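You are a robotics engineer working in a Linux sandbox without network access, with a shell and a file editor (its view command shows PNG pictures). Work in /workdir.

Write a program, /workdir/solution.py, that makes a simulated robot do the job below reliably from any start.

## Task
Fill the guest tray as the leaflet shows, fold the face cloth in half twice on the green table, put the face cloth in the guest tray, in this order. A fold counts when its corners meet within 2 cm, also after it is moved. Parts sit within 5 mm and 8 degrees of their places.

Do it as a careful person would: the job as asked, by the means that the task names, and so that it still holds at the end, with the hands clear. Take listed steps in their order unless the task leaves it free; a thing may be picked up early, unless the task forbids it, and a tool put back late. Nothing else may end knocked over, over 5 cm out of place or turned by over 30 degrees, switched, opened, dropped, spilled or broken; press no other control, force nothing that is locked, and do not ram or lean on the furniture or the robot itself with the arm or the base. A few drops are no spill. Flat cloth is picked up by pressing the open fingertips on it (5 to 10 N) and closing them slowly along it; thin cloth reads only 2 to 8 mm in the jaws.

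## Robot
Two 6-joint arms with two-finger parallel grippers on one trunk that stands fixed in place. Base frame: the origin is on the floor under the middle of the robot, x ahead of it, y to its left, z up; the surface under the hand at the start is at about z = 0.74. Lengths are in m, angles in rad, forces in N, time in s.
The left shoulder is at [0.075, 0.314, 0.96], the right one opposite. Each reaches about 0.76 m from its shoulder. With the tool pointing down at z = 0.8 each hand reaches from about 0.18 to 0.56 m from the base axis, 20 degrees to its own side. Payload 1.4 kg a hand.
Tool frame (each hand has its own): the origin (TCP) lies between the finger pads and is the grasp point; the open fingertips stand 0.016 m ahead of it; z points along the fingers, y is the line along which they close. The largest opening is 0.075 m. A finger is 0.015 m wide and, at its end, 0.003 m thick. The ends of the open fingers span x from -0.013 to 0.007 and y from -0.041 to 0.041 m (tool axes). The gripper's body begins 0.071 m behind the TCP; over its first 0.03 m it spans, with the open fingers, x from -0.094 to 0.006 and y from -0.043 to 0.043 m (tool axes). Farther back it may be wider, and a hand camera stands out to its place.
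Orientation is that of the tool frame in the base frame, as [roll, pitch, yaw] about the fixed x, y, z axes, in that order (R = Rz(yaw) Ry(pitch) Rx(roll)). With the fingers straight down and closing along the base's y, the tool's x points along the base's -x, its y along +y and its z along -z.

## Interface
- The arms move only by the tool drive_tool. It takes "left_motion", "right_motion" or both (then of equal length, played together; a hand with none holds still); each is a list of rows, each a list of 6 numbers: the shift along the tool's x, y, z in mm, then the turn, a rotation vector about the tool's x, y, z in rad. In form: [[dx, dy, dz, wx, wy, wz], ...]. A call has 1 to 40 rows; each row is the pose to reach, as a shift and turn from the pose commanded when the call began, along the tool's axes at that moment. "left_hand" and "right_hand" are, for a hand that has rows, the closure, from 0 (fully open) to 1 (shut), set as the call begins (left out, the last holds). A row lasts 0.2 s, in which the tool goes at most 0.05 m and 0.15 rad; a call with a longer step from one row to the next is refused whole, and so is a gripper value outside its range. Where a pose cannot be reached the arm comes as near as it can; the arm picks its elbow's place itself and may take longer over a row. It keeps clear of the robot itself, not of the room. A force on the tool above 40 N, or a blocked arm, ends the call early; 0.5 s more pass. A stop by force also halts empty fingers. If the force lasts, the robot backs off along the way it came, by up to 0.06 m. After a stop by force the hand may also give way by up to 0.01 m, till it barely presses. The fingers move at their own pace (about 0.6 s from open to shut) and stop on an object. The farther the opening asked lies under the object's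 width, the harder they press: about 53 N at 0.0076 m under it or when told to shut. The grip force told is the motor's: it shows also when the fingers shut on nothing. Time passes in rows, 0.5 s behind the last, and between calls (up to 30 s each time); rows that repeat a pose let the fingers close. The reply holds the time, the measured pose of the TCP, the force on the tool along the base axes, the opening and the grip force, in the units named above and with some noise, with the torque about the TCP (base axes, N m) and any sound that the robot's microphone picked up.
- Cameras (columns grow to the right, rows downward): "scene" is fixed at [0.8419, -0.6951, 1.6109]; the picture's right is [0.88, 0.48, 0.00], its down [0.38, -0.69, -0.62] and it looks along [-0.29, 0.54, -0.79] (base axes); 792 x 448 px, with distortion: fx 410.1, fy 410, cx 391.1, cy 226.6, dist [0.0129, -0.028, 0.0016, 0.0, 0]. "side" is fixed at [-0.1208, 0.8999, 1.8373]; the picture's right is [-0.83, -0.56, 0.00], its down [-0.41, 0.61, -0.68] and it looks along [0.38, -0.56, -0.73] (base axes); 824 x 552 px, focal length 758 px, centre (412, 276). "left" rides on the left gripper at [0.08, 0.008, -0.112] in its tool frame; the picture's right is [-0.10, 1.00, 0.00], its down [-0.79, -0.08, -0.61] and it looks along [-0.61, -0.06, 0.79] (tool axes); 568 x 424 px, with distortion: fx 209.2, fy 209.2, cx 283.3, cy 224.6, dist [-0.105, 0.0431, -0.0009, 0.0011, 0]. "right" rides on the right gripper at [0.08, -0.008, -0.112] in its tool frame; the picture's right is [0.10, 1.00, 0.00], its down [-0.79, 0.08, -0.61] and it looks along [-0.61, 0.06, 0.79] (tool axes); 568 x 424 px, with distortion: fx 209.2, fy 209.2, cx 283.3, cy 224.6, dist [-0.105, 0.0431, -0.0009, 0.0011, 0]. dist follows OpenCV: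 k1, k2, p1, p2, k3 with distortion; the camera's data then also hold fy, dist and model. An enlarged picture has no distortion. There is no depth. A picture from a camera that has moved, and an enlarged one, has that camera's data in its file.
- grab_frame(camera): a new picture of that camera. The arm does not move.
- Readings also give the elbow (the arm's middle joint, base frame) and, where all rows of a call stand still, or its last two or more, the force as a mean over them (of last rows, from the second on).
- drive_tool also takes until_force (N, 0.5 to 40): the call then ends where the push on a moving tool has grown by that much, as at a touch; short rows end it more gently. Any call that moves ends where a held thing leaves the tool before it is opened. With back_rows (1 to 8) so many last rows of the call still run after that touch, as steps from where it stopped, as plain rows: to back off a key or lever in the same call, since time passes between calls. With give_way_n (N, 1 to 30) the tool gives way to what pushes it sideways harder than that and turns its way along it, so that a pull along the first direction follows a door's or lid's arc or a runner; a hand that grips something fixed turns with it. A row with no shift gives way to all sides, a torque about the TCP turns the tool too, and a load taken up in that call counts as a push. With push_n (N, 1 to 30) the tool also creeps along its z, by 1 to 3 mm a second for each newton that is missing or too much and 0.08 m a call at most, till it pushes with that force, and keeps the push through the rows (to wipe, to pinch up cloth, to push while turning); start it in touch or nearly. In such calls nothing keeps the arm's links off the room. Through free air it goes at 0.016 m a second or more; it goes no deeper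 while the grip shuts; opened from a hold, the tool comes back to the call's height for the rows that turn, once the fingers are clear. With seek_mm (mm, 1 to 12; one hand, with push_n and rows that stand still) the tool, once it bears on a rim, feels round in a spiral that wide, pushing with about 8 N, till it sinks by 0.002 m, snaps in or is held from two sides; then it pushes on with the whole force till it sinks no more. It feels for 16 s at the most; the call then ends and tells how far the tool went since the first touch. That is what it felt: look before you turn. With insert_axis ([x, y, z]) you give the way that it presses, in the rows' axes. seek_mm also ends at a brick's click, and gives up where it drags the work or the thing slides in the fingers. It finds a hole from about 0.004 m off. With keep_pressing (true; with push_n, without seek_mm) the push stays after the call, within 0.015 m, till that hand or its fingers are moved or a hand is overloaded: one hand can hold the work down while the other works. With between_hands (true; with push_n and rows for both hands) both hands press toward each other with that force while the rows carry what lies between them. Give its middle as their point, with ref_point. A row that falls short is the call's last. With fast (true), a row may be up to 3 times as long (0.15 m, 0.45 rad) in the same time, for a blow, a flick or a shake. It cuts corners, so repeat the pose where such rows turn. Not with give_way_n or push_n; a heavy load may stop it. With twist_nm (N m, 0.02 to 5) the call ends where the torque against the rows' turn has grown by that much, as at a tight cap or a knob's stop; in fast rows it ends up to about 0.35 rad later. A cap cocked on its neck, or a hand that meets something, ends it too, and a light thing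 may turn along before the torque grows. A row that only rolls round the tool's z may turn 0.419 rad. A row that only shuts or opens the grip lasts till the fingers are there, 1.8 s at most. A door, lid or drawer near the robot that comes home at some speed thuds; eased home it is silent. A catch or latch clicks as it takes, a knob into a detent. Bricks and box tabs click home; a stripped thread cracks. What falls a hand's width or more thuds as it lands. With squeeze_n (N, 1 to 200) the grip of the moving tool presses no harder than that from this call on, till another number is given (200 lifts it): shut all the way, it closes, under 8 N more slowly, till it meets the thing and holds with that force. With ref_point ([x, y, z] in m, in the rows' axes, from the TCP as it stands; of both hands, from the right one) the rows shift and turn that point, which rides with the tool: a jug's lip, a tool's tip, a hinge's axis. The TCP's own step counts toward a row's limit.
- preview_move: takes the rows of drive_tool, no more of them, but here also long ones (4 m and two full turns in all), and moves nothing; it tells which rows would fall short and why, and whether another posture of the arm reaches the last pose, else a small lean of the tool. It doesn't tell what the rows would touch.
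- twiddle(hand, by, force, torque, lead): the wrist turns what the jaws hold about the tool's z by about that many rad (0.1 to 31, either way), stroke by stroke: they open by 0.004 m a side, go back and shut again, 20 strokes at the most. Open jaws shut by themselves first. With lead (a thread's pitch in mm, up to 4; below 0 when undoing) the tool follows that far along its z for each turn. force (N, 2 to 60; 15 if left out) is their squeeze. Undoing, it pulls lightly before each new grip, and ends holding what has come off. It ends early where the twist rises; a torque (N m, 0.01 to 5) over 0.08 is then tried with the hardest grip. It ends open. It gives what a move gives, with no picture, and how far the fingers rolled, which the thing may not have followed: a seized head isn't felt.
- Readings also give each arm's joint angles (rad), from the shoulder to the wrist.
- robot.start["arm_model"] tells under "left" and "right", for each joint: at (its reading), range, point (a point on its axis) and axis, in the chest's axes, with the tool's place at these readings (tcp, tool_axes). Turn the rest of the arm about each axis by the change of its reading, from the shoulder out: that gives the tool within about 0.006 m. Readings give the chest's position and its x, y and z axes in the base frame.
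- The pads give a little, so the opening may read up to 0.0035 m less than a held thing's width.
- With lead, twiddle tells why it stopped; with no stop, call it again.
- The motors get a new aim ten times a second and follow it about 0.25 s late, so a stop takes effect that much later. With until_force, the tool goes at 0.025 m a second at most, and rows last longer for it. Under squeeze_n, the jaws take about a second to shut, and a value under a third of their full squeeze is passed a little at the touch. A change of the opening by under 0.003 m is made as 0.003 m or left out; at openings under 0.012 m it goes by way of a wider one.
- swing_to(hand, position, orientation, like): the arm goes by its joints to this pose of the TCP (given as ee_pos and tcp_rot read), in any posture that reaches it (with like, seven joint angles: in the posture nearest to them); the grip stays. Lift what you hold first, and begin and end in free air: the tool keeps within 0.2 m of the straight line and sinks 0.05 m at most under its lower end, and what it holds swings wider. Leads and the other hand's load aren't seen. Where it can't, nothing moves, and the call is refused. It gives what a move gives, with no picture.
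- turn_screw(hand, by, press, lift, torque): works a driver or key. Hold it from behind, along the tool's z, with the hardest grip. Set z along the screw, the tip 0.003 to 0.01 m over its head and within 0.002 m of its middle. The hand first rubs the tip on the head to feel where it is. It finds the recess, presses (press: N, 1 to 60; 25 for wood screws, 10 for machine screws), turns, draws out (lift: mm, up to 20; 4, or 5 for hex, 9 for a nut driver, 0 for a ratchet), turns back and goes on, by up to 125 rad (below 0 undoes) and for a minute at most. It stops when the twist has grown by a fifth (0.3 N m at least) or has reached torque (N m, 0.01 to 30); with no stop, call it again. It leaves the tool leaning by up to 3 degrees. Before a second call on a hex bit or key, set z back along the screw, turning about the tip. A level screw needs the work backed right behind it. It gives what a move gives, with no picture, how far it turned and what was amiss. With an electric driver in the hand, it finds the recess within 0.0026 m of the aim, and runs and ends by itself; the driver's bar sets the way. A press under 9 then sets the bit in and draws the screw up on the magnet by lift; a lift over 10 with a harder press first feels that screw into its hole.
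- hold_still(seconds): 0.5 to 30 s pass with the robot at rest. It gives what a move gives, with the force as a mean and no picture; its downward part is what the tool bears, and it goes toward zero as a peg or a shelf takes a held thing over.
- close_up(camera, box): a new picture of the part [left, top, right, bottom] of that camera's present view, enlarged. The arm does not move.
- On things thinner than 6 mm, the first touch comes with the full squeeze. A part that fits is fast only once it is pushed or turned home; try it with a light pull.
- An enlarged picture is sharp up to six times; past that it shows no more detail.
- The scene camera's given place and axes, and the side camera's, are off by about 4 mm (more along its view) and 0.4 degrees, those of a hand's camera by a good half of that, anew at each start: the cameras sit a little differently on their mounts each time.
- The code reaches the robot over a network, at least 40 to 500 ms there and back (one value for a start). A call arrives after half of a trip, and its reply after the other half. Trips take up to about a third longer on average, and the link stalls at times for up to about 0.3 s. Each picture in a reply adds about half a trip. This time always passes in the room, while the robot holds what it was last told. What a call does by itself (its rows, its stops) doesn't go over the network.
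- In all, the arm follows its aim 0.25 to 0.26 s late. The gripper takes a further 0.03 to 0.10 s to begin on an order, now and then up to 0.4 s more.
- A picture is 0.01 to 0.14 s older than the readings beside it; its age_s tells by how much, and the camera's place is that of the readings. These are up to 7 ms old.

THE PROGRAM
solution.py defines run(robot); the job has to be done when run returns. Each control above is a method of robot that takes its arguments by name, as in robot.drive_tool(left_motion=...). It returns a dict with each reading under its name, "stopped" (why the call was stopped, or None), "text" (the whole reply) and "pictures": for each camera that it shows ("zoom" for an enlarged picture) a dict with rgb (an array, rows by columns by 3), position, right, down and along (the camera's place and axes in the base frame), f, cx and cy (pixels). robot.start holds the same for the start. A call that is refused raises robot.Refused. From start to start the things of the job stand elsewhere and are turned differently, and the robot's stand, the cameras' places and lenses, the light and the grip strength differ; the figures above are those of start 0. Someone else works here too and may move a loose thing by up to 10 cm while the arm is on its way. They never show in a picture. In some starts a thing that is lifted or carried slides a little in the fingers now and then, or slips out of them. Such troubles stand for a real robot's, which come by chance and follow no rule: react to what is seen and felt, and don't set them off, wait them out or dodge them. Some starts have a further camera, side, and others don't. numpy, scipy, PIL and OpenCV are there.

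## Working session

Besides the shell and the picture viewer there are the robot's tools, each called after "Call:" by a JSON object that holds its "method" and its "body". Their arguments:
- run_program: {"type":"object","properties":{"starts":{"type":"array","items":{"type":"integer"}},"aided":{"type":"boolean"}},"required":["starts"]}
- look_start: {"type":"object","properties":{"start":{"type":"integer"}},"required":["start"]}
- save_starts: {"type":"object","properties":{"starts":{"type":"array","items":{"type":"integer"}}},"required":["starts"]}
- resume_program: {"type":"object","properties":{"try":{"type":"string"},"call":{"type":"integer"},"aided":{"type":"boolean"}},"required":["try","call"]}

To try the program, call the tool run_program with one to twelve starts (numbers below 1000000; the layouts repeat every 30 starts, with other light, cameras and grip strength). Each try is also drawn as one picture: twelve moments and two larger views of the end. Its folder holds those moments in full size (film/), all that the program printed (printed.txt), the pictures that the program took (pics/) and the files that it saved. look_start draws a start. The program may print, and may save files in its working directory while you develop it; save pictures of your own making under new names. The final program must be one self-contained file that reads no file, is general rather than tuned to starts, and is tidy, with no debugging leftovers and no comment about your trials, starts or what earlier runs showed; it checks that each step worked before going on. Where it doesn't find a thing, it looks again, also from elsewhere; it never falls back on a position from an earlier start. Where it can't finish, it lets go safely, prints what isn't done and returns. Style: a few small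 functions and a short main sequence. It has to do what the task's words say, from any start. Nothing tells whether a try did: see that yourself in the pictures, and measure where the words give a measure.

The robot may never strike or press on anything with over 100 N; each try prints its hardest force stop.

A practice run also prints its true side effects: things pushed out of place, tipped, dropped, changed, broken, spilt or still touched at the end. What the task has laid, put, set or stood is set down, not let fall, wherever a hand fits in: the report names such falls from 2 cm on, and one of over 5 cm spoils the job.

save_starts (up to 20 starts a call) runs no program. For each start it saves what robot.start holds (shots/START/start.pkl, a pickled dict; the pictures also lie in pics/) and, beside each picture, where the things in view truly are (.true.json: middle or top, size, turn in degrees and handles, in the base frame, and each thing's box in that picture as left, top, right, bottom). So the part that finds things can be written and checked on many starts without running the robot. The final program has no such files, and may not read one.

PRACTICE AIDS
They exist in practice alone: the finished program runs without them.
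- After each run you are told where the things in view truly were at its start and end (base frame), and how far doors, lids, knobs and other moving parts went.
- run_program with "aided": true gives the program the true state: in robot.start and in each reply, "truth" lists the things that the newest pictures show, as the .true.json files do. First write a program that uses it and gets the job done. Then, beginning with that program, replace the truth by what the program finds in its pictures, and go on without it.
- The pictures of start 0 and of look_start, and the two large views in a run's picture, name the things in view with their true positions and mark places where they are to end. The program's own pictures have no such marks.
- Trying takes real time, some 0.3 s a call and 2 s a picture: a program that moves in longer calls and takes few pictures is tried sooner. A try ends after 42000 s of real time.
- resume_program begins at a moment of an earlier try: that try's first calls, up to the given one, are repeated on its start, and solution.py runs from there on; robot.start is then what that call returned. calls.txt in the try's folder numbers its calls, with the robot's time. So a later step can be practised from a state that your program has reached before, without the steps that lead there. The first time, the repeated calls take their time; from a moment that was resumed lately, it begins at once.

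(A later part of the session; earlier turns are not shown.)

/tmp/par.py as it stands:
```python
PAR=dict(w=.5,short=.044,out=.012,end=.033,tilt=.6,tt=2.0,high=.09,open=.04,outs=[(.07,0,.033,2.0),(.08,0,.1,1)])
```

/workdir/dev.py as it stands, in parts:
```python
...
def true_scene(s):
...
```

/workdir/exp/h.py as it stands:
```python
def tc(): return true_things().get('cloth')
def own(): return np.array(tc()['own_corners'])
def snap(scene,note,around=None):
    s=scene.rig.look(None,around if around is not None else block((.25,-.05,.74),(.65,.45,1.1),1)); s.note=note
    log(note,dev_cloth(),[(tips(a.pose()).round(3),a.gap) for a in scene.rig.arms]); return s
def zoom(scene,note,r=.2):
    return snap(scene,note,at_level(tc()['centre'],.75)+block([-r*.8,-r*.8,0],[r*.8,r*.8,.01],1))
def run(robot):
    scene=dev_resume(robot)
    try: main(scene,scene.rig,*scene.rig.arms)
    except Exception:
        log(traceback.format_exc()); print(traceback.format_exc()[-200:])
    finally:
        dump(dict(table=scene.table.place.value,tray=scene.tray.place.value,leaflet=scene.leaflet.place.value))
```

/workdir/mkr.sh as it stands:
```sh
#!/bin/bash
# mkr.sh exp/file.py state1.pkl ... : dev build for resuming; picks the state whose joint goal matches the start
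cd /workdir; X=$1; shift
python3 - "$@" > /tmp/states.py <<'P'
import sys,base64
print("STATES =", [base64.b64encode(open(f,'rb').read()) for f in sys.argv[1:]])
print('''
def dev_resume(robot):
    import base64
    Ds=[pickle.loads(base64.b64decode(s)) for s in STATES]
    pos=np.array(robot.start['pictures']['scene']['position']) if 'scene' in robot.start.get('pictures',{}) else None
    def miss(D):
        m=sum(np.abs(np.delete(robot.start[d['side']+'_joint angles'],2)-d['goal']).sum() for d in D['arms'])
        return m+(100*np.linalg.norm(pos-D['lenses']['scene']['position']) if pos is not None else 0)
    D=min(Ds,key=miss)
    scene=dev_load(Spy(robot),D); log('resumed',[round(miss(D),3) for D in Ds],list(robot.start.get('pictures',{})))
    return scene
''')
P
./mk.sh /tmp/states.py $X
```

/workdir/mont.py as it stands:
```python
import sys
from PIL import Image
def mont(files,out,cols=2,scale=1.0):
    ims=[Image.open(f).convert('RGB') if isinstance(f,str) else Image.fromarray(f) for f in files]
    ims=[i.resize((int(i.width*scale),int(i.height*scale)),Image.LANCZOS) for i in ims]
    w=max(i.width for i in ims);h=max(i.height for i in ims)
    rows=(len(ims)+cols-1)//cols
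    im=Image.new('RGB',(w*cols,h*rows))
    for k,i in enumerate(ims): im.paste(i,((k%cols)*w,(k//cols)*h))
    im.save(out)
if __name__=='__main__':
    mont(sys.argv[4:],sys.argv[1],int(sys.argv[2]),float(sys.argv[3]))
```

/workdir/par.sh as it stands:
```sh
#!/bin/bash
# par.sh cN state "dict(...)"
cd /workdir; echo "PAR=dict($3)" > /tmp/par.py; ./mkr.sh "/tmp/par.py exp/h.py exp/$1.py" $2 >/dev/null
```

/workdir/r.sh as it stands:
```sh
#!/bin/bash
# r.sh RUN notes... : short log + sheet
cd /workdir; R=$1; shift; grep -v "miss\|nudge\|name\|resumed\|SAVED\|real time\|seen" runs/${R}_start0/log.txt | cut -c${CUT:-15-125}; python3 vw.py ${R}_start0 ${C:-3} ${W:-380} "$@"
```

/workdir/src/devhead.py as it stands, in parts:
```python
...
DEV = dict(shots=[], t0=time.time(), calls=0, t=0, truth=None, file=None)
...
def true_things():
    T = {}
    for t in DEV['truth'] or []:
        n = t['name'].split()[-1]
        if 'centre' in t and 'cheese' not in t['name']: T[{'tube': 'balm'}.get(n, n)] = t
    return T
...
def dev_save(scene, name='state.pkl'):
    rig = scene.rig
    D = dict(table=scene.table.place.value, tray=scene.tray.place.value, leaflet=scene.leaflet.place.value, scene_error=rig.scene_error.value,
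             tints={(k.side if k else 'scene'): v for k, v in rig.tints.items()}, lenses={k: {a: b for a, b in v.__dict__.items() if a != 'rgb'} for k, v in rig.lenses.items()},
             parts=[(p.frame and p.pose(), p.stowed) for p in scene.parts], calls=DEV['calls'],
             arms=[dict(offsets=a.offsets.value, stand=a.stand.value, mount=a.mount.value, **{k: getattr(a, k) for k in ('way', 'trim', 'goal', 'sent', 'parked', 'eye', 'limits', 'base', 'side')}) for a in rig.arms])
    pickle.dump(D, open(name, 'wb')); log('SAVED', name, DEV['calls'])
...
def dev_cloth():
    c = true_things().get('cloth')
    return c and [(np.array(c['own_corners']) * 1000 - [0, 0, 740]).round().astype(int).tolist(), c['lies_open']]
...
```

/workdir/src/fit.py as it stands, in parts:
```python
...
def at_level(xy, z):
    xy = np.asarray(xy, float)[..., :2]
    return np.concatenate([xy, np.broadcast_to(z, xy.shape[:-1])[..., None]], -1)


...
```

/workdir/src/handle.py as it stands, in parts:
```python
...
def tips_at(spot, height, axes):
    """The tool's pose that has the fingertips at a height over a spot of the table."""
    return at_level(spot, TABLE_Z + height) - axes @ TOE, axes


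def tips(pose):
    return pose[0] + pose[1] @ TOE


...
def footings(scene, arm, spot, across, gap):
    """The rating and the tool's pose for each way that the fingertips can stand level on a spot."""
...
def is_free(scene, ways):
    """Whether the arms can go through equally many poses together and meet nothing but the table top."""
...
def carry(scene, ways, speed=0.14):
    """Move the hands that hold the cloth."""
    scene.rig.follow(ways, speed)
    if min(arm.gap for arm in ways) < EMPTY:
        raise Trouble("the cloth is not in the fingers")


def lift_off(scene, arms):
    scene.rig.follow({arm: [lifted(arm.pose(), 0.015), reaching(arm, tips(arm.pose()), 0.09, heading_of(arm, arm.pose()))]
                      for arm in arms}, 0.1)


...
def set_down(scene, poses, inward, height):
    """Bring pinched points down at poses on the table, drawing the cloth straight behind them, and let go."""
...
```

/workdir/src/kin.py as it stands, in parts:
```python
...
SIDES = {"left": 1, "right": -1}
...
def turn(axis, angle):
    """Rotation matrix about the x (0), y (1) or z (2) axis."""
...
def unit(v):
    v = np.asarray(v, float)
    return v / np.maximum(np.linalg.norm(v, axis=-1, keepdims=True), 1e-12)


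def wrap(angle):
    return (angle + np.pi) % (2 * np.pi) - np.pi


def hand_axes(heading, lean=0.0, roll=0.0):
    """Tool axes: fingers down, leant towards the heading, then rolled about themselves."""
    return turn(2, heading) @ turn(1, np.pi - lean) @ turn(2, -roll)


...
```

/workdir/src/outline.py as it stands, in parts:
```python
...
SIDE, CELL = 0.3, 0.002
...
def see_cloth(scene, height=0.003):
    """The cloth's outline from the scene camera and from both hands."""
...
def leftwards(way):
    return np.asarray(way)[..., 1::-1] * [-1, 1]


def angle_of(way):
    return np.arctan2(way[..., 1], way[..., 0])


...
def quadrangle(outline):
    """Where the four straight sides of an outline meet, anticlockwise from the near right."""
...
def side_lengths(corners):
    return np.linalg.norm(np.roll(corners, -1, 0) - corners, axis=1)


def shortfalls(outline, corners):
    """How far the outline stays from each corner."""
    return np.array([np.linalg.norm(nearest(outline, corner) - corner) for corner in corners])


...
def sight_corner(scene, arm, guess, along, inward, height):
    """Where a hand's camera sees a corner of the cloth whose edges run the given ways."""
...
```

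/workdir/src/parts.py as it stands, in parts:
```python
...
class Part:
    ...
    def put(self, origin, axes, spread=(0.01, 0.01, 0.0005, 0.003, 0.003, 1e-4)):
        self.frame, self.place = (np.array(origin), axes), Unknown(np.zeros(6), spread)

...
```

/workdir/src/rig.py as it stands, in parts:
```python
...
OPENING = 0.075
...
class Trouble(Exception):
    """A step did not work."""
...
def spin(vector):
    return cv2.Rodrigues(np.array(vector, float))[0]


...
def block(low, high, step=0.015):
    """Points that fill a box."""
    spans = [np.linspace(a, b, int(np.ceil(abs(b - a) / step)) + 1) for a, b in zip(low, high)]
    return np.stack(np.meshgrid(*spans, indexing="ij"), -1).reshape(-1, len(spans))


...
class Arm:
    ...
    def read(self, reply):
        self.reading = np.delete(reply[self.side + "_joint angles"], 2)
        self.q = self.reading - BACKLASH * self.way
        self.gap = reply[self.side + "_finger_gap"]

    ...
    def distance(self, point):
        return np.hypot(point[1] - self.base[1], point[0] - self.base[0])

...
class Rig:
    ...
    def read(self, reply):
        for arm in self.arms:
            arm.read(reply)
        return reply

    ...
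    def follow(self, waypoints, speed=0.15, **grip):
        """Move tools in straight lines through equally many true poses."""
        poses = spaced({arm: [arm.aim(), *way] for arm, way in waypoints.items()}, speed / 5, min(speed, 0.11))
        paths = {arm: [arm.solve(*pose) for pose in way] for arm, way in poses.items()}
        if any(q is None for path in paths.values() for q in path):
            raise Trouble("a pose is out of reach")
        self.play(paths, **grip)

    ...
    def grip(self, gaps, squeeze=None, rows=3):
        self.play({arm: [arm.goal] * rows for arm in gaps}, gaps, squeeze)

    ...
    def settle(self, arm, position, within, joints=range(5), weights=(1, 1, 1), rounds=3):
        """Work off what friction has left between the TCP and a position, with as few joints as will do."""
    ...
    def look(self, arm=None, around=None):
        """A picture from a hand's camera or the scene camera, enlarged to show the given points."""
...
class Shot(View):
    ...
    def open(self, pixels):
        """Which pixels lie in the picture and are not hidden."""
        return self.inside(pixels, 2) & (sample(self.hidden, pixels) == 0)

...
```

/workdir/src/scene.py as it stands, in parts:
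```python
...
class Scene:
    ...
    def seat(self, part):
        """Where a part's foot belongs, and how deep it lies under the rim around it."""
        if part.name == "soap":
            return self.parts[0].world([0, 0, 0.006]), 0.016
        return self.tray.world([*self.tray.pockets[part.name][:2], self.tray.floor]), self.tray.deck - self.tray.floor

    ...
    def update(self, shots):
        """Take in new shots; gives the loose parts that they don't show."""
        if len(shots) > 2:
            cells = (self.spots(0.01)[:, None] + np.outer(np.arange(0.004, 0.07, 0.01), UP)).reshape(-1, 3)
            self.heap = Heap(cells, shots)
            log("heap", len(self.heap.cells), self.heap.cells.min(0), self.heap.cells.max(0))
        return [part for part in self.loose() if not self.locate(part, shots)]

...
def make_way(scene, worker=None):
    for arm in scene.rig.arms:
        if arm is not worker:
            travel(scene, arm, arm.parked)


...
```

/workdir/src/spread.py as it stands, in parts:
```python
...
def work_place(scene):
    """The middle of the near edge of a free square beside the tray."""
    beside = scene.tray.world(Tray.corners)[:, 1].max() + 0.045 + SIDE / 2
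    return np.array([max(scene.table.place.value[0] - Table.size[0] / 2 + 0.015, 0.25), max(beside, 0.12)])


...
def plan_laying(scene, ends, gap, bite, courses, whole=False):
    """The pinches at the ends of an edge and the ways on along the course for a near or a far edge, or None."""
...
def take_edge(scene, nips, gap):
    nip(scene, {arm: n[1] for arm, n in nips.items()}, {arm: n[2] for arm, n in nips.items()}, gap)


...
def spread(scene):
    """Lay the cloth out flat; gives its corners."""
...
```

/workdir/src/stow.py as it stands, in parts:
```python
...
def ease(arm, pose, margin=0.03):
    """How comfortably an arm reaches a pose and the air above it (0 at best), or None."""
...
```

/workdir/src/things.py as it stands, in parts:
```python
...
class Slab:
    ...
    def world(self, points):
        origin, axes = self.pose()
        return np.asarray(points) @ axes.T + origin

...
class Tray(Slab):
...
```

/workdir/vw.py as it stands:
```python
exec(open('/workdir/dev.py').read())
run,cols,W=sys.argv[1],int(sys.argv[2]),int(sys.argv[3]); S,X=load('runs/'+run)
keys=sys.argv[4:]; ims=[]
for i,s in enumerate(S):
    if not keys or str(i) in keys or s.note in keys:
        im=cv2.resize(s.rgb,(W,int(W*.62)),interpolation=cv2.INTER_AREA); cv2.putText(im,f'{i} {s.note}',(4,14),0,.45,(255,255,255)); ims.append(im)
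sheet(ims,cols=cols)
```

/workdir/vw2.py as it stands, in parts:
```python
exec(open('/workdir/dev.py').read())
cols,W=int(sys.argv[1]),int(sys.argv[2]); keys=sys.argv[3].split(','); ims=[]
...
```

```bash
cd /workdir && cat src/parts.py src/fit.py; grep -n "^def " dev.py; sed -n '/def true_scene/,/^def /p' dev.py
```

```text
# ----------------------------------------------------------------- the parts

def is_white(c):
    return band(c[..., 0], 0.03, 0.07, 0.18, 0.25) * band(c[..., 1], 0.0, 0.07, 0.3, 0.38) * ramp(c[..., 2], -0.8, -0.4)


def is_pale(c):
    return band(c[..., 0], 0.01, 0.05, 0.22, 0.3) * band(c[..., 1], -0.25, -0.15, 0.3, 0.38) * ramp(c[..., 2], -1.1, -0.7)


def is_yellow(c):
    return (ramp(c[..., 0] + 0.4 * np.maximum(c[..., 2], 0), 0.03, 0.1) * ramp(c[..., 0], 0.4, 0.32)
            * ramp(c[..., 1] + 1.1 * c[..., 0], 0, -0.06) * ramp(c[..., 1], -0.17, -0.27))


def is_orange(c):
    return band(c[..., 0], 0.27, 0.35, 0.7, 0.85) * ramp(c[..., 1] + 1.1 * c[..., 0], 0.03, -0.08)


def is_blue(c):
    return ramp(c[..., 0], 0.05, -0.05) * ramp(c[..., 1] - c[..., 0], 0.15, 0.3)


def is_black(c):
    return band(c[..., 0], 0.02, 0.07, 0.24, 0.3) * band(c[..., 1], -0.06, 0.02, 0.28, 0.38) * ramp(c[..., 2], -0.25, -0.6)


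def is_red(c):
    return ramp(c[..., 0], 0.5, 0.65) * ramp(c[..., 1], -0.02, 0.1) * ramp(c[..., 0] - c[..., 1], 0.1, 0.25)


class Part:
    """A round part. Its outline and its sharp circles are (radius, height) in mm; its origin is its foot."""

    def __init__(self, name, profile, circles, foot, head, border, grip):
        self.name, self.foot, self.head, self.border, self.grip = name, foot, head, border / 1000, grip / 1000
        self.radius, self.height = np.max(profile, 0) / 1000
        self.corners = np.concatenate([at_level(ring(r), z) for r, z in profile]) / 1000
        self.circles = [along_loop(at_level(ring(r), z) / 1000, 0.002) for r, z in circles]
        self.frame, self.stowed = None, False

    def put(self, origin, axes, spread=(0.01, 0.01, 0.0005, 0.003, 0.003, 1e-4)):
        self.frame, self.place = (np.array(origin), axes), Unknown(np.zeros(6), spread)

    def pose(self):
        origin, axes = self.frame
        turned = spin(self.place.value[3:]) @ axes
        return origin + self.place.value[:3] + (axes - turned)[:, 2] * self.grip, turned

    world, local = Slab.world, Slab.local

    def middle(self):
        return self.world([0, 0, self.height / 2])

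    def paint(self, heights, colours):
        """How well colours suit the part at these heights."""
        return np.where(heights > self.border, self.head(colours), self.foot(colours))

    def outlines(self, eye):
        def fringe(inner, outer):
            return self.paint(points[:, 2:], inner) * (1 - 0.72 * self.paint(points[:, 2:], outer))

        def crease(inner, outer):
            return np.maximum(self.head(inner) * ramp(inner[..., 2] - outer[..., 2], 0.02, 0.12),
                              self.foot(outer) - self.foot(inner))
        points, tangents = silhouette(self.corners, eye, 0.002)
        lines = [(points, tangents, fringe)]
        for p, t in self.circles:
            facing = np.sum(unit(eye - p)[:, :2] * unit(p[:, :2]), 1) > 0.1
            lines.append((p[facing], t[facing] * np.sign(eye[2] - p[0, 2]), crease))
        return lines

    def clearance(self, points):
        p = self.local(points)
        return box_distance(np.stack([np.hypot(p[..., 0], p[..., 1]), p[..., 2]], -1), (-1, 0), (self.radius, self.height))


def make_parts():
    """The parts in the leaflet's order."""
    return [Part("dish", [(26.5, 0), (28, 1.5), (28, 22)], [(28, 22)], is_pale, is_white, 15, 16),
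            Part("soap", [(18.5, 0), (21.5, 3), (21.5, 25), (18.5, 28)], [(21.5, 25)], is_yellow, is_yellow, 14, 19),
            Part("pot", [(18.5, 0), (20, 1.5), (20, 29), (19.5, 41), (18.5, 42)], [(19.5, 30)], is_blue, is_black, 30, 26),
            Part("candle", [(16, 0), (17.5, 1.5), (17.5, 42), (15.5, 44)], [(17.5, 42)], is_orange, is_orange, 22, 28),
            Part("balm", [(7, 0), (8, 1), (8, 65), (7, 66)], [(8, 46)], is_pale, is_red, 46, 44)]


def likeness(part, shots, origins, axis):
    """How much the shots look like the part at each origin: its colours inside its outline, and not around it."""
    probes = np.r_[ring(0.8 * part.radius, 8), ring(1.15 * part.radius + 0.004, 8)[:5]]
    total, weight = 0, 0.3
    for shot in shots:
        sight, clear = (origins - shot.position)[:, None], shot.sees(origins + part.height * axis)
        aside = unit(np.cross(sight, axis))
        beyond = np.cross(aside, axis) * np.sign(sight @ axis)[..., None]
        for paint, height, way, share in ((part.head, 0.95, 1, 0.7), (part.foot, 0.05, -1, 0.3)):
            pixels = shot.project(origins[:, None] + height * part.height * axis
                                  + probes[:, :1] * aside + way * probes[:, 1:] * beyond)
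            values, seen = sample(shot.painted(paint), pixels), shot.open(pixels).all(1) & clear
            total = total + share * seen * (values[:, :8].mean(1) - values[:, 8:].mean(1))
            weight = weight + share * seen
    return total / weight


def fit_part(part, shots, reach):
    """Fit a part to its outline, from as far off as reach; gives the best share of it that a shot shows."""
    shots = [shot for shot in shots if shot.sees(part.world(part.corners)).mean() > 0.4]
    shots = sorted(shots, key=lambda shot: -shot.scale(part.middle()))[:3]
    best = 0, part.place.value
    for start in [[0, 0], *ring(reach, 6)] if shots else []:
        part.place.value = np.r_[start, 0.0, 0, 0, 0]
        widest = max(reach * shots[0].scale(part.middle()), 3)
        refine(shots, [part], [part.place], np.geomspace(widest, 2.5, 2 + int(np.log2(widest / 2.5))))
        share = max(refine([shot], [part], [], (2,)) for shot in shots)
        if share > best[0]:
            best = share, part.place.value
        if share > 0.75:
            break
    share, part.place.value = best
    return share


def peaks(points, scores, count, apart):
    """The best scoring points, each some way from the others."""
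    scores = scores.copy()
    for _ in range(count):
        best = scores.argmax()
        yield points[best], scores[best]
        scores[np.linalg.norm(points - points[best], axis=1) < apart] = -np.inf


# ------------------------------------------------------- colours and outlines

def chroma(rgb):
    """Log ratios of red and of blue to green, and log brightness."""
    logs = np.log(np.asarray(rgb, np.float32) + 6)
    return np.stack([logs[..., 0] - logs[..., 1], logs[..., 2] - logs[..., 1], logs[..., 1]], -1)


def table_tint(shot, known):
    """The table's colour in a picture: the commonest one ahead of the robot, or the one nearest to the known."""
    pixels = block((0, 0), shot.size - 1, 6)
    ground = shot.on_level(pixels, TABLE_Z)
    ahead = shot.open(pixels) & (np.abs(ground[:, 0] - 0.58) < 0.3) & (np.abs(ground[:, 1]) < 0.45)
    colours = chroma(sample(shot.smooth, pixels[ahead]))
    colours = colours[(colours[:, 2] > 4.0) & (colours[:, 2] < 5.5)]
    if known is None:
        counts, a, b = np.histogram2d(colours[:, 0], colours[:, 1], 80, [[-0.7, 0.2], [-0.8, 0.3]])
        greenness = ramp(-a[:-1, None] - b[None, :-1], 0.1, 0.3)
        i, j = np.unravel_index((ndimage.gaussian_filter(counts, 2) * greenness).argmax(), counts.shape)
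        known = np.array([a[i], b[j], 5.0], np.float32)
    near = colours[(np.abs(colours[:, 0] - known[0]) < 0.05) & (np.abs(colours[:, 1] - known[1]) < 0.1)]
    return np.median(near, 0) if len(near) > 100 else known


def ramp(x, zero, one):
    return np.clip((x - zero) / (one - zero), 0, 1)


def band(x, a, b, c, d):
    return ramp(x, a, b) * ramp(x, d, c)


def is_table(c):
    return ramp(c[..., 0] + 0.3 * np.maximum(c[..., 1], -0.1), 0.13, 0.07) * ramp(np.abs(c[..., 1]), 0.32, 0.22)


def is_wood(c):
    return ramp(c[..., 0], 0.14, 0.24) * ramp(c[..., 0], 0.75, 0.6) * ramp(c[..., 1], 0.05, -0.05)


def is_cloth(c):
    return ramp(c[..., 0], 0.04, 0.12) * ramp(c[..., 0], 0.7, 0.55) * ramp(c[..., 1], 0.28, 0.4)


def oblong(x, y):
    return np.array([[x, y], [-x, y], [-x, -y], [x, -y]]) / 2


def at_level(xy, z):
    xy = np.asarray(xy, float)[..., :2]
    return np.concatenate([xy, np.broadcast_to(z, xy.shape[:-1])[..., None]], -1)


def along_loop(loop, step):
    """Evenly spaced points on a closed line, and its tangents there."""
    legs = np.roll(loop, -1, 0) - loop
    ends = np.cumsum(np.linalg.norm(legs, axis=1))
    at = np.arange(step / 2, ends[-1], step)
    i = np.searchsorted(ends, at)
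    return loop[i] + legs[i] - unit(legs[i]) * (ends[i] - at)[:, None], unit(legs[i])


def silhouette(corners, eye, step):
    """Points and anticlockwise tangents of a convex body's outline as seen from the eye."""
    sight = unit(unit(corners - eye).mean(0))
    across = np.linalg.svd(sight[None])[2][1]
    flat = (corners - eye) @ np.array([across, np.cross(across, sight), sight]).T
    hull = cv2.convexHull((1000 * flat[:, :2] / np.maximum(flat[:, 2:], 1e-3)).astype(np.float32), returnPoints=False)
    return along_loop(corners[hull[:, 0]], step)


def find_edges(shot, points, tangents, reach, score):
    """Search across an outline for edges whose inner and outer colours score; indices, pixels and normals."""
    pixels = shot.project(points)
    normals = unit(shot.project(points + 1e-4 * tangents) - pixels)[:, ::-1] * [-1, 1]
    gap = 5
    offsets = np.arange(-int(2 * reach) - gap, int(2 * reach) + gap + 1) / 2
    lines = pixels[:, None] + offsets[:, None] * normals[:, None]
    rgb, colours, free = sample(shot.smooth, lines), shot.colours(lines), shot.open(lines)
    slope = np.linalg.norm(rgb[:, gap + 1:1 - gap] - rgb[:, gap - 1:-1 - gap], axis=-1)
    peak = (slope >= ndimage.maximum_filter1d(slope, 3, axis=1)) & free[:, :-2 * gap] & free[:, 2 * gap:]
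    peak[:, [0, -1]] = False
    merit = peak * score(colours[:, :-2 * gap], colours[:, 2 * gap:]) * slope / (slope + 6)
    merit /= 1 + 0.5 * (offsets[gap:-gap] / reach) ** 2
    rows = np.flatnonzero(merit.max(1) > 0.2)
    best = merit.argmax(1)[rows]
    a, b, c = (slope[rows, best + k] for k in (-1, 0, 1))
    shift = offsets[best + gap] + 0.25 * (c - a) / np.maximum(2 * b - a - c, 1e-6)
    return rows, pixels[rows] + shift[:, None] * normals[rows], normals[rows]


class Match:
    """The edges of a body found in a shot; called, it gives how many pixels each is off the model."""

    def __init__(self, shot, body, reach):
        self.shot, self.body, self.unknowns = shot, body, shot.unknowns + [body.place]
        origin, axes = body.pose()
        found, self.expected = [], 0
        for points, tangents, score in body.outlines((shot.position - origin) @ axes):
            world = points @ axes.T + origin
            rows, pixels, normals = find_edges(shot, world, tangents @ axes.T, reach, score)
            found.append((points[rows], pixels, normals))
            self.expected += shot.open(shot.project(world)).sum()
        self.points, self.pixels, self.normals = map(np.concatenate, zip(*found))

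    def __call__(self):
        origin, axes = self.body.pose()
        return np.sum((self.shot.project(self.points @ axes.T + origin, self.shot.pose()) - self.pixels) * self.normals, 1)


def adjust(matches, free, noise):
    """One robust Gauss-Newton step of the free unknowns."""
    firsts = dict(zip(free, np.cumsum([0] + [len(u.value) for u in free])))
    slope = np.concatenate([(u.value - u.prior) / u.spread for u in free])
    curve = np.eye(len(slope))
    for match in matches:
        miss, index, columns = match(), [], []
        for u in filter(firsts.__contains__, match.unknowns):
            for i in range(len(u.value)):
                u.value[i] += 1e-6
                columns.append((match() - miss) * 1e6 * u.spread[i])
                u.value[i] -= 1e-6
                index.append(firsts[u] + i)
        if index:
            weighted = np.array(columns) / (noise ** 2 + miss ** 2) / 3
            curve[np.ix_(index, index)] += weighted @ np.array(columns).T
            slope[index] += weighted @ miss
    step = np.linalg.solve(curve, slope)
    for u in free:
        u.value -= step[firsts[u]:firsts[u] + len(u.value)] * u.spread


def refine(shots, bodies, free, reaches):
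    """Fit the free unknowns to the bodies' outlines; gives the share of the visible outline that is found."""
    for reach in reaches:
        matches = [Match(shot, body, reach) for shot in shots for body in bodies]
        for _ in range(3 if free else 0):
            adjust(matches, list(dict.fromkeys(free)), reach / 6)
        for shot in shots:
            shot.position, shot.axes = shot.pose()
    return sum(np.sum(np.abs(match()) < 1.5) for match in matches) / max(sum(m.expected for m in matches), 12)
7:def joints(o,side): return np.delete(np.array(o[side+'_joint angles']),2)
8:def truth(s):
24:def load(run):
32:def ready(s):
34:def dots(im,shot,P,col,r=0):
37:def overlay(shot,bodies,hid=True):
46:def show(p,u,Z=300):
53:def sheet(ims,name='v/s.png',cols=6):
57:def true_scene(s):
def true_scene(s):
    rig=Rig(FakeRobot(s)); T=truth(s)
    for a in rig.arms: a.parked=a.goal=a.q=parking_posture(rig,a)
    T.setdefault('leaflet',dict(c=T['table']['c']+[.23,-.1,0],yaw=-90))
    yaw=lambda n:np.radians(T[n]['yaw'])
    sc=Scene(rig,Table([*T['table']['c'][:2],0]),Tray([*T['tray']['c'][:2],yaw('tray')]),Leaflet([*T['leaflet']['c'][:2],(yaw('leaflet')+np.pi/4)%(np.pi/2)-np.pi/4])); rig.screen=sc.leaflet
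    for p in sc.parts: p.put(at_level(T[p.name]['c'],TABLE_Z),np.eye(3))
    h=sc.heap=Heap.__new__(Heap); C=np.array(T['cloth']['corners']+T['cloth']['own_corners'])[:,:2].astype(np.float32); H=cv2.convexHull(C)
    h.cells=np.array([[*g[:2],z] for g in sc.spots(.01) for d in [cv2.pointPolygonTest(H,tuple(g[:2]),True)+.015] if d>0 for z in np.arange(.744,min(T['cloth']['top_z'],.76+d),.01)]); h.tree=cKDTree(h.cells)
    return sc
```

```bash
cd /workdir && cp src/fold.py exp/fold_old.py && sed -i 's/let_go(/unhand(/' src/stow.py && cat > src/fold.py <<'E'


# --------------------------------------------------------- folding the cloth

LAY_DOUBLE = np.array([(-0.04, 0.32), (-0.04, 0.31), (-0.04, 0.3), (0, 0.28), (0.06, 0.26), (0.12, 0.228), (0.175, 0.18),
                       (0.205, 0.135), (0.13, 0.125), (0.08, 0.085), (0.065, 0.06)])
TUNE = dict(skew=0.007, bias=0.005, short=0.04, out=0.012, tilt=0.6, high=0.09, end=0.033, bite=0.038, w=0.5, drag=0.005)


def fold_first(scene, square):
    """Lift the flat cloth by its near corners, lay its far half down, and bring the corners on to the other two."""
    rig, ends, gap = scene.rig, square[[3, 0]], 0.03
    plan = plan_laying(scene, ends, gap, 0.024, [LAY_DOUBLE] * 2)
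    if not plan:
        raise Trouble("the cloth is out of reach")
    nips, ways = plan
    take_edge(scene, nips, gap)
    carry(scene, {arm: way + way[-1:] * 2 for arm, way in ways.items()})
    corners = [sight_corner(scene, arm, work_place(scene) + [0.02, side * SIDE / 2], [0, -side], [1, 0], 0.003)
               for arm, side in zip(rig.arms, (1, -1))]
    along = unit(corners[1] - corners[0])
    if abs(np.linalg.norm(corners[1] - corners[0]) - SIDE + 0.003) > 0.012:
        raise Trouble("the lower half of the cloth does not lie flat")
    swerve, goals = turn(2, angle_of(along) - angle_of(ends[1] - ends[0])), {}
    for arm, corner, end in zip(rig.arms, corners, ends):
        # The upper layer is laid a little askew: it will run ahead on the inside of the second fold.
        corner = corner + TUNE["skew"] * (along - SIDES[arm.side] * leftwards(along)) - TUNE["bias"] * leftwards(along)
        goals[arm] = tips_at(corner + swerve[:2, :2] @ (nips[arm][3] - end), 0, swerve @ nips[arm][1][1])
    set_down(scene, goals, leftwards(along), 0.01)


def fold_second(scene, strip):
    """Turn the left end of the strip over on to its right end, in an arc that keeps it taut, and sweep its edge open."""
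    arm, gap = scene.rig.left, 0.05
    along = unit(strip[:2].mean(0) - strip[2:].mean(0))
    across = leftwards(along)
    held = [TUNE["w"], 1 - TUNE["w"]] @ strip[2:] + TUNE["bite"] * along
    end = [1 - TUNE["w"], TUNE["w"]] @ strip[:2] - TUNE["short"] * along - TUNE["out"] * across
    stages = [(held - along * gap / 2, 0, -0.08)]
    stages += [(held + (end - held) * (1 - np.cos(angle)) / 2, 0.012 + (TUNE["end"] - 0.012) * angle / np.pi + TUNE["high"] * np.sin(angle),
                np.interp(angle, (0, 2), (-0.08, TUNE["tilt"]))) for angle in np.linspace(0.3, np.pi, 14)]
    stages += [(end + 0.055 * along, 0.033, 0.35), (end + 0.055 * along, 0.1, 0.2)]
    for lean in (0.1, 0.3, -0.1, 0.5):
        way = [tips_at(spot, height, spin(at_level(across, 0.0) * tilt) @ hand_axes(angle_of(across), lean))
               for spot, height, tilt in stages]
        if is_free(scene, {arm: way}):
            log("flip", lean)
            nip(scene, {arm: way[0]}, {arm: along * 0.4 * gap}, gap, 8)
            carry(scene, {arm: way[1:-2] + [way[-3]] * 2}, 0.12)
            scene.rig.settle(arm, way[-3][0], 0.003, weights=(1, 1, 0.3), rounds=2)
            dev_zoom(scene, "held")
            scene.rig.grip({arm: 0.04})
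            return scene.rig.follow({arm: way[-2:]}, 0.08)
    raise Trouble("the cloth is out of reach")


def carrying_ways(scene, arm, packet):
    """The rating and the poses of each way to pinch the folded cloth's middle and draw it into the bay, corners last."""
    middle, ahead, bay = packet.mean(0), unit(packet[2] - packet[0]), scene.tray.world([*Tray.bay, 0])[:2]
    slant = angle_of(packet[1] - packet[0] + packet[2] - packet[3] - leftwards(packet[3] - packet[0] + packet[2] - packet[1]))
    for (rating, pose), quarter in itertools.product(list(footings(scene, arm, middle, leftwards(ahead), OPENING)), range(4)):
        swerve = wrap(scene.tray.place.value[2] + quarter * np.pi / 2 - slant)
        drawn = turn(2, swerve)[:2, :2] @ ahead
        stages = [(middle, 0.03, 0), (middle, 0.13, 0), *[(bay + on * drawn, height, swerve) for on, height in (
            (-0.06, 0.13), (-0.06, 0.07), (-0.035, 0.04), (TUNE["drag"], 0.017))]]
        way = [tips_at(spot, height, turn(2, angle) @ pose[1]) for spot, height, angle in stages]
        if ease(arm, way[-1]) is not None and is_free(scene, {arm: way}):
            yield rating + ease(arm, way[-1]) - 0.1 * swerve ** 2, [pose, *way]


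def put_in_bay(scene, packet):
    """Carry the folded cloth into the tray's bay."""
    arm = scene.rig.right
    _, way = max(carrying_ways(scene, arm, packet), key=first, default=(0, None))
    if not way:
        raise Trouble("the cloth is out of reach")
    nip(scene, {arm: way[0]}, {arm: np.zeros(2)}, OPENING, 10)
    carry(scene, {arm: way[1:4]}, 0.1)
    dev_zoom(scene, "carried")
    carry(scene, {arm: way[4:] + way[-1:]}, 0.07)
    scene.rig.grip({arm: OPENING}, rows=4)
    lift_off(scene, [arm])
E
cat >> src/devhead.py <<'E'
def dev_zoom(scene, note, r=0.11):
    c = true_things().get('cloth')
    if DEV['file'] and c:
        at = tips(min(scene.rig.arms, key=lambda a: a.pose()[0][2]).pose()) if note in ('held', 'carried') else at_level(c['centre'], .75)
        scene.rig.look(None, at + block([-r, -r, -.01], [r, r, 0], 1)).note = note
        log(note, dev_cloth(), [((tips(a.pose()) * 1000).round(), a.gap) for a in scene.rig.arms if a.pose()[0][2] < .95])
E
cat mk.sh; cat > kin1.py <<'E'
exec(open('/workdir/dev.py').read())
for s in range(30):
    sc=true_scene(s); sc.heap=None
    for p in sc.parts: p.put(sc.seat(p)[0],np.eye(3)); p.stowed=True
    w=work_place(sc); strip=w+np.array([[.008,-.15],[.155,-.15],[.155,.15],[.008,.15]])
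    got=[]
    def nip(*a): raise KeyError
    def log(*a): got.append(a)
    try: fold_second(sc,strip)
    except KeyError: pass
    except Trouble: got.append(DEV['why'])
    packet=w+np.array([[.008,-.15],[.155,-.15],[.155,.005],[.008,.005]]); R=sc.rig.right
    ws=sorted(carrying_ways(sc,R,packet),key=first,reverse=True)
    bay=sc.tray.world([*Tray.bay,0])
    print(s,w.round(2),got,'r',round(R.distance(packet.mean(0)),2),'bay',bay[:2].round(2),round(R.distance(bay),2),len(ws),[(round(float(r),1),round(float(np.arccos(-y[0][1][2,2])),2),round(float(wrap(angle_of(y[-1][1][:,1])-angle_of(y[0][1][:,1]))),1)) for r,y in ws[:2]] or DEV.get('why'))
E
python3 kin1.py
```

```text
#!/bin/bash
# mk.sh exp/file.py : dev build
cd /workdir; (for f in $(cat src/ORDER); do cat src/$f.py; done; cat src/devhead.py; cat "$@") > solution.py; python3 -m py_compile solution.py; dateTraceback (most recent call last):
  File "/workdir/kin1.py", line 13, in <module>
    ws=sorted(carrying_ways(sc,R,packet),key=first,reverse=True)
  File "/workdir/src/fold.py", line 61, in carrying_ways
    for (rating, pose), quarter in itertools.product(list(footings(scene, arm, middle, leftwards(ahead), OPENING)), range(4)):
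                                                     ~~~~^^^^^^^^^^^^^^^^^^^^^^^^^^^^^^^^^^^^^^^^^^^^^^^^^^^^^^^^^
  File "/workdir/src/handle.py", line 44, in footings
    rating -= lean ** 2 + crowding(scene, arm, lifted(pose, 0.003), None, gap)
                          ~~~~~~~~^^^^^^^^^^^^^^^^^^^^^^^^^^^^^^^^^^^^^^^^^^^^
  File "/workdir/src/stow.py", line 35, in crowding
    room = np.min([scene.room(arm, arm.solve(*lifted(pose, height)), gap, part)[:, :3] for height in (0.006, 0.03, HOVER)], 0)
                   ~~~~~~~~~~^^^^^^^^^^^^^^^^^^^^^^^^^^^^^^^^^^^^^^^^^^^^^^^^^^
  File "/workdir/src/scene.py", line 54, in room
    gaps = np.minimum.reduceat(self.clearances(points, but) + [self.rig.clearance(arm, points, neighbour)], firsts, 1)
                                                               ~~~~~~~~~~~~~~~~~~^^^^^^^^^^^^^^^^^^^^^^^^
  File "/workdir/src/rig.py", line 261, in clearance
    (neighbour or self.other(arm).parked_bulk).query(points, distance_upper_bound=0.07)[0] - 0.025])
    ^^^^^^^^^^^^^^^^^^^^^^^^^^^^^^^^^^^^^^^^^^^^^^^^
AttributeError: 'NoneType' object has no attribute 'query'
```

```bash
cd /workdir && sed -i 's/for a in rig.arms: a.parked=a.goal=a.q=parking_posture(rig,a)/for a in rig.arms: a.parked=a.goal=a.q=parking_posture(rig,a); a.parked_bulk=a.bulk(a.parked)/' dev.py && cat >> mk.sh <<'E'
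grep -oE "^(def|class) \w+" solution.py | sort | uniq -d | sed 's/^/DUPLICATE /' >&2
E
python3 kin1.py
```

```text
0 [0.28 0.16] [('flip', 0.3)] r 0.49 bay [ 0.54 -0.17] 0.5 5 [(-0.4, 0.28, 0.2), (-0.6, 0.28, -1.3)]
1 [0.25 0.12] [('flip', 0.3)] r 0.44 bay [ 0.37 -0.3 ] 0.31 8 [(-0.3, 0.05, 0.2), (-0.4, 0.28, 0.2)]
2 [0.28 0.19] [('flip', 0.1)] r 0.51 bay [ 0.57 -0.13] 0.54 3 [(-0.6, 0.5, 0.2), (-0.8, 0.5, -1.3)]
3 [0.28 0.12] [('flip', 0.3)] r 0.46 bay [ 0.48 -0.22] 0.43 7 [(-0.2, 0.05, -0.1), (-0.4, 0.28, -0.1)]
4 [0.25 0.12] [('flip', 0.3)] r 0.44 bay [ 0.42 -0.18] 0.38 8 [(-0.2, 0.05, 0.0), (-0.4, 0.28, 0.0)]
5 [0.28 0.12] [('flip', 0.3)] r 0.46 bay [ 0.56 -0.23] 0.51 5 [(-0.4, 0.28, 0.5), (-0.5, 0.28, -1.1)]
6 [0.33 0.18] [('flip', 0.3)] r 0.54 bay [ 0.5  -0.14] 0.47 3 [(-0.6, 0.5, -0.2), (-1.0, 0.5, -1.8)]
7 [0.28 0.15] [('flip', 0.3)] r 0.48 bay [ 0.45 -0.22] 0.39 6 [(-0.4, 0.28, 0.3), (-0.5, 0.28, -1.2)]
8 [0.33 0.12] [('flip', 0.5)] r 0.49 bay [ 0.6 -0.3] 0.54 4 [(-0.6, 0.5, -0.1), (-0.9, 0.7, -0.1)]
9 [0.25 0.14] [('flip', 0.3)] r 0.46 bay [ 0.46 -0.28] 0.4 11 [(-0.3, 0.05, -0.9), (-0.3, 0.05, 0.7)]
10 [0.28 0.12] [('flip', 0.3)] r 0.46 bay [ 0.46 -0.3 ] 0.4 8 [(-0.2, 0.05, -0.2), (-0.4, 0.28, -0.2)]
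11 [0.25 0.23] [('flip', 0.1)] r 0.54 bay [ 0.33 -0.14] 0.31 2 [(-0.6, 0.5, 0.4), (-1.0, 0.7, 0.4)]
12 [0.25 0.14] [('flip', 0.3)] r 0.45 bay [ 0.41 -0.19] 0.36 10 [(-0.2, 0.05, -0.3), (-0.4, 0.28, -0.3)]
13 [0.28 0.12] [('flip', 0.3)] r 0.46 bay [ 0.43 -0.3 ] 0.37 8 [(-0.3, 0.05, 0.2), (-0.4, 0.28, 0.2)]
14 [0.25 0.12] [('flip', 0.3)] r 0.44 bay [ 0.39 -0.37] 0.34 8 [(-0.2, 0.05, -0.2), (-0.4, 0.28, -0.2)]
15 [0.28 0.2 ] [('flip', 0.1)] r 0.52 bay [ 0.54 -0.14] 0.51 2 [(-0.4, 0.28, -0.5), (-0.6, 0.5, -0.5)]
16 [0.25 0.12] [('flip', 0.3)] r 0.44 bay [ 0.53 -0.22] 0.48 7 [(-0.4, 0.28, -0.1), (-0.5, 0.05, -0.1)]
17 [0.33 0.12] [('flip', 0.5)] r 0.49 bay [ 0.47 -0.22] 0.42 6 [(-0.4, 0.28, 0.0), (-0.6, 0.5, 0.0)]
18 [0.25 0.12] [('flip', 0.3)] r 0.44 bay [ 0.49 -0.27] 0.43 7 [(-0.2, 0.05, -0.2), (-0.4, 0.28, -0.2)]
19 [0.25 0.12] [('flip', 0.3)] r 0.44 bay [ 0.35 -0.28] 0.29 8 [(-0.2, 0.05, 0.1), (-0.4, 0.28, 0.1)]
20 [0.33 0.23] [('flip', 0.1)] r 0.57 bay [ 0.51 -0.09] 0.5 3 [(-0.6, 0.5, 0.1), (-0.9, 0.5, -1.5)]
21 [0.28 0.12] [('flip', 0.3)] r 0.46 bay [ 0.41 -0.34] 0.35 9 [(-0.3, 0.05, 0.3), (-0.4, 0.05, -1.2)]
22 [0.28 0.14] [('flip', 0.3)] r 0.47 bay [ 0.42 -0.17] 0.39 6 [(-0.4, 0.28, -0.0), (-0.6, 0.5, -0.0)]
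23 [0.25 0.12] [('flip', 0.3)] r 0.44 bay [ 0.4  -0.26] 0.34 9 [(-0.2, 0.05, -0.3), (-0.4, 0.28, -0.3)]
24 [0.25 0.16] [('flip', 0.1)] r 0.47 bay [ 0.53 -0.18] 0.48 5 [(-0.4, 0.28, 0.5), (-0.5, 0.28, -1.1)]
25 [0.28 0.12] [('flip', 0.3)] r 0.46 bay [ 0.51 -0.31] 0.45 9 [(-0.3, 0.05, -0.7), (-0.4, 0.05, 0.9)]
26 [0.25 0.13] [('flip', 0.3)] r 0.45 bay [ 0.42 -0.24] 0.36 8 [(-0.2, 0.05, -0.3), (-0.4, 0.28, -0.3)]
27 [0.28 0.13] [('flip', 0.3)] r 0.46 bay [ 0.44 -0.3 ] 0.38 8 [(-0.3, 0.05, 0.3), (-0.4, 0.28, 0.3)]
28 [0.25 0.21] [('flip', 0.1)] r 0.51 bay [ 0.49 -0.13] 0.47 5 [(-0.4, 0.28, 0.4), (-0.5, 0.28, -1.2)]
29 [0.25 0.12] [('flip', 0.3)] r 0.44 bay [ 0.38 -0.29] 0.32 8 [(-0.3, 0.05, 0.3), (-0.4, 0.05, -1.3)]
```

```bash
cd /workdir; cat > exp/d5.py <<'E'
def main(scene,rig,L,R):
    TUNE.update(PAR)
    fold_first(scene,spread(scene)); make_way(scene); dev_save(scene,'fold1.pkl')
    o=see_cloth(scene,.006); Q=quadrangle(o); log(Q,side_lengths(Q),shortfalls(o,Q))
    fold_second(scene,Q); make_way(scene); dev_zoom(scene,'flip'); dev_save(scene,'flip.pkl')
    o=see_cloth(scene,.012); Q=quadrangle(o); log(Q,side_lengths(Q),shortfalls(o,Q))
    put_in_bay(scene,Q); make_way(scene); dev_zoom(scene,'laid')
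E
./par.sh d5 runs/037_start0/flat.pkl ""
```

```text
(no output)
```

Call:
{"method": "resume_program", "body": {"try": "037_start0", "call": 260, "aided": true}}

```text
start 0: the program ran to its end; ended at 629 s after 61 calls; force stops 0; side effects: none; picture: runs/048_start0/film.png
truly, at the start (base frame, m): guest tray middle [0.494, -0.181, 0.753], turned 104.0 degrees; round soap dish middle [0.315, 0.438, 0.751], turned 122.0 degrees; round honey soap middle [0.547, 0.342, 0.754], turned -68.0 degrees; hand salve pot middle [0.645, 0.225, 0.761], turned -125.0 degrees; votive candle middle [0.38, 0.326, 0.765], turned -129.0 degrees; lip balm tube middle [0.373, 0.241, 0.773], turned -109.0 degrees; face cloth middle [0.483, 0.064, 0.763], its own corners [[0.505, 0.058, 0.743], [0.509, -0.043, 0.747], [0.458, 0.081, 0.798], [0.541, 0.178, 0.743]], 24% lying open; green table top [0.61, 0.05, 0.74], turned -90.0 degrees; guest tray top [0.545, -0.169, 0.746], turned 104.0 degrees
truly, at the end (base frame, m): guest tray middle [0.494, -0.181, 0.753], turned 104.0 degrees; round soap dish middle [0.412, -0.264, 0.757], turned -18.0 degrees; round honey soap middle [0.413, -0.264, 0.766], turned -157.0 degrees; hand salve pot middle [0.368, -0.19, 0.767], turned -153.0 degrees; votive candle middle [0.397, -0.129, 0.771], turned 158.0 degrees; lip balm tube middle [0.425, -0.19, 0.779], turned 177.0 degrees; face cloth middle [0.528, -0.166, 0.767], its own corners [[0.462, -0.181, 0.749], [0.495, -0.255, 0.749], [0.522, -0.264, 0.751], [0.516, -0.264, 0.762]], 23% lying open; green table top [0.61, 0.05, 0.74], turned -90.0 degrees; guest tray top [0.545, -0.169, 0.746], turned 104.0 degrees
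```

```bash
cd /workdir && CUT=15-150 C=4 W=390 ./r.sh 048 held flip carried laid | tail -18
```

```text
 open 0.9441 [0.2928, 0.2954, 0.2887, 0.2896] [0.0072, 0.0033, 0.0042, 0.0012]
 laying [[0.2721, 0.2992], [0.2839, 0.0098]] [-0.04, 0.32] span 0.2557 0 [[left, 0.2346, [0.0088, -0.0081]], [right, 0.2341, [0.0081, 0.
 pressed [[[278.763, 293.0756, 0.8739], [-9.019, 0.1787, 1.4279], [-1.5, 1.8, 13.5]], [[290.0198, 16.4372, 1.4898], [-3.1516, -3.7836, 1
 shut [[3.1, [-8.1533, 1.4861, 1.6818]], [2.5, [-2.5055, -2.8075, 1.1961]]]
 corner [0.2932, 0.3049] [0.2972, 0.3179] 0.9889 [[[302, 317, 3], [287, 20, 3], [338, 29, 59], [342, 287, 53]], 0.52]
 corner [0.2932, 0.0049] [0.2832, 0.0169] 0.9671 [[[302, 317, 3], [287, 20, 3], [338, 29, 59], [342, 287, 53]], 0.52]
 set down [[-2.9378, -1.0315, 10.4069], [-0.2047, -0.4337, 10.2407]]
 [[0.2873, 0.018], [0.4317, 0.0088], [0.4397, 0.3102], [0.2936, 0.3099]] [0.1447, 0.3015, 0.1461, 0.292] [0.0074, 0.0036, 0.007, 0.0086]
 flip 0.1
 pressed [[[366.3466, 297.0719, 0.8689], [-5.6765, 1.1075, 0.3449], [-0.8, 1.4, 11.5]]]
 shut [[14.3, [-5.0246, 4.2184, 2.4476]]]
 held [[[287, 170, 8], [294, 21, 3], [294, 19, 12], [293, 28, 31]], 0.32] [[[346.0, 54.0, 774.0], 0.0127]]
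 flip [[[287, 171, 8], [294, 21, 3], [293, 19, 10], [295, 17, 19]], 0.32] []
] [[0.295, 0.0123], [0.4253, 0.0115], [0.4368, 0.1578], [0.2608, 0.2239]] [0.1303, 0.1468, 0.188, 0.2143] [0.0038, 0.0015, 0.0032, 0.032
] pressed [[[354.4707, 101.4019, 11.4641], [-0.3227, -2.3277, -0.385], [-0.7, 0.5, 9.7]]]
] shut [[14.9, [0.6674, -3.0999, -0.3707]]]
] carried [[[485, -219, 62], [486, -299, 54], [486, -310, 80], [488, -311, 91]], 0.16] [[[518.0, -226.0, 869.0], 0.0136]]
] laid [[[462, -181, 9], [495, -255, 9], [522, -264, 11], [516, -264, 22]], 0.23] []
```

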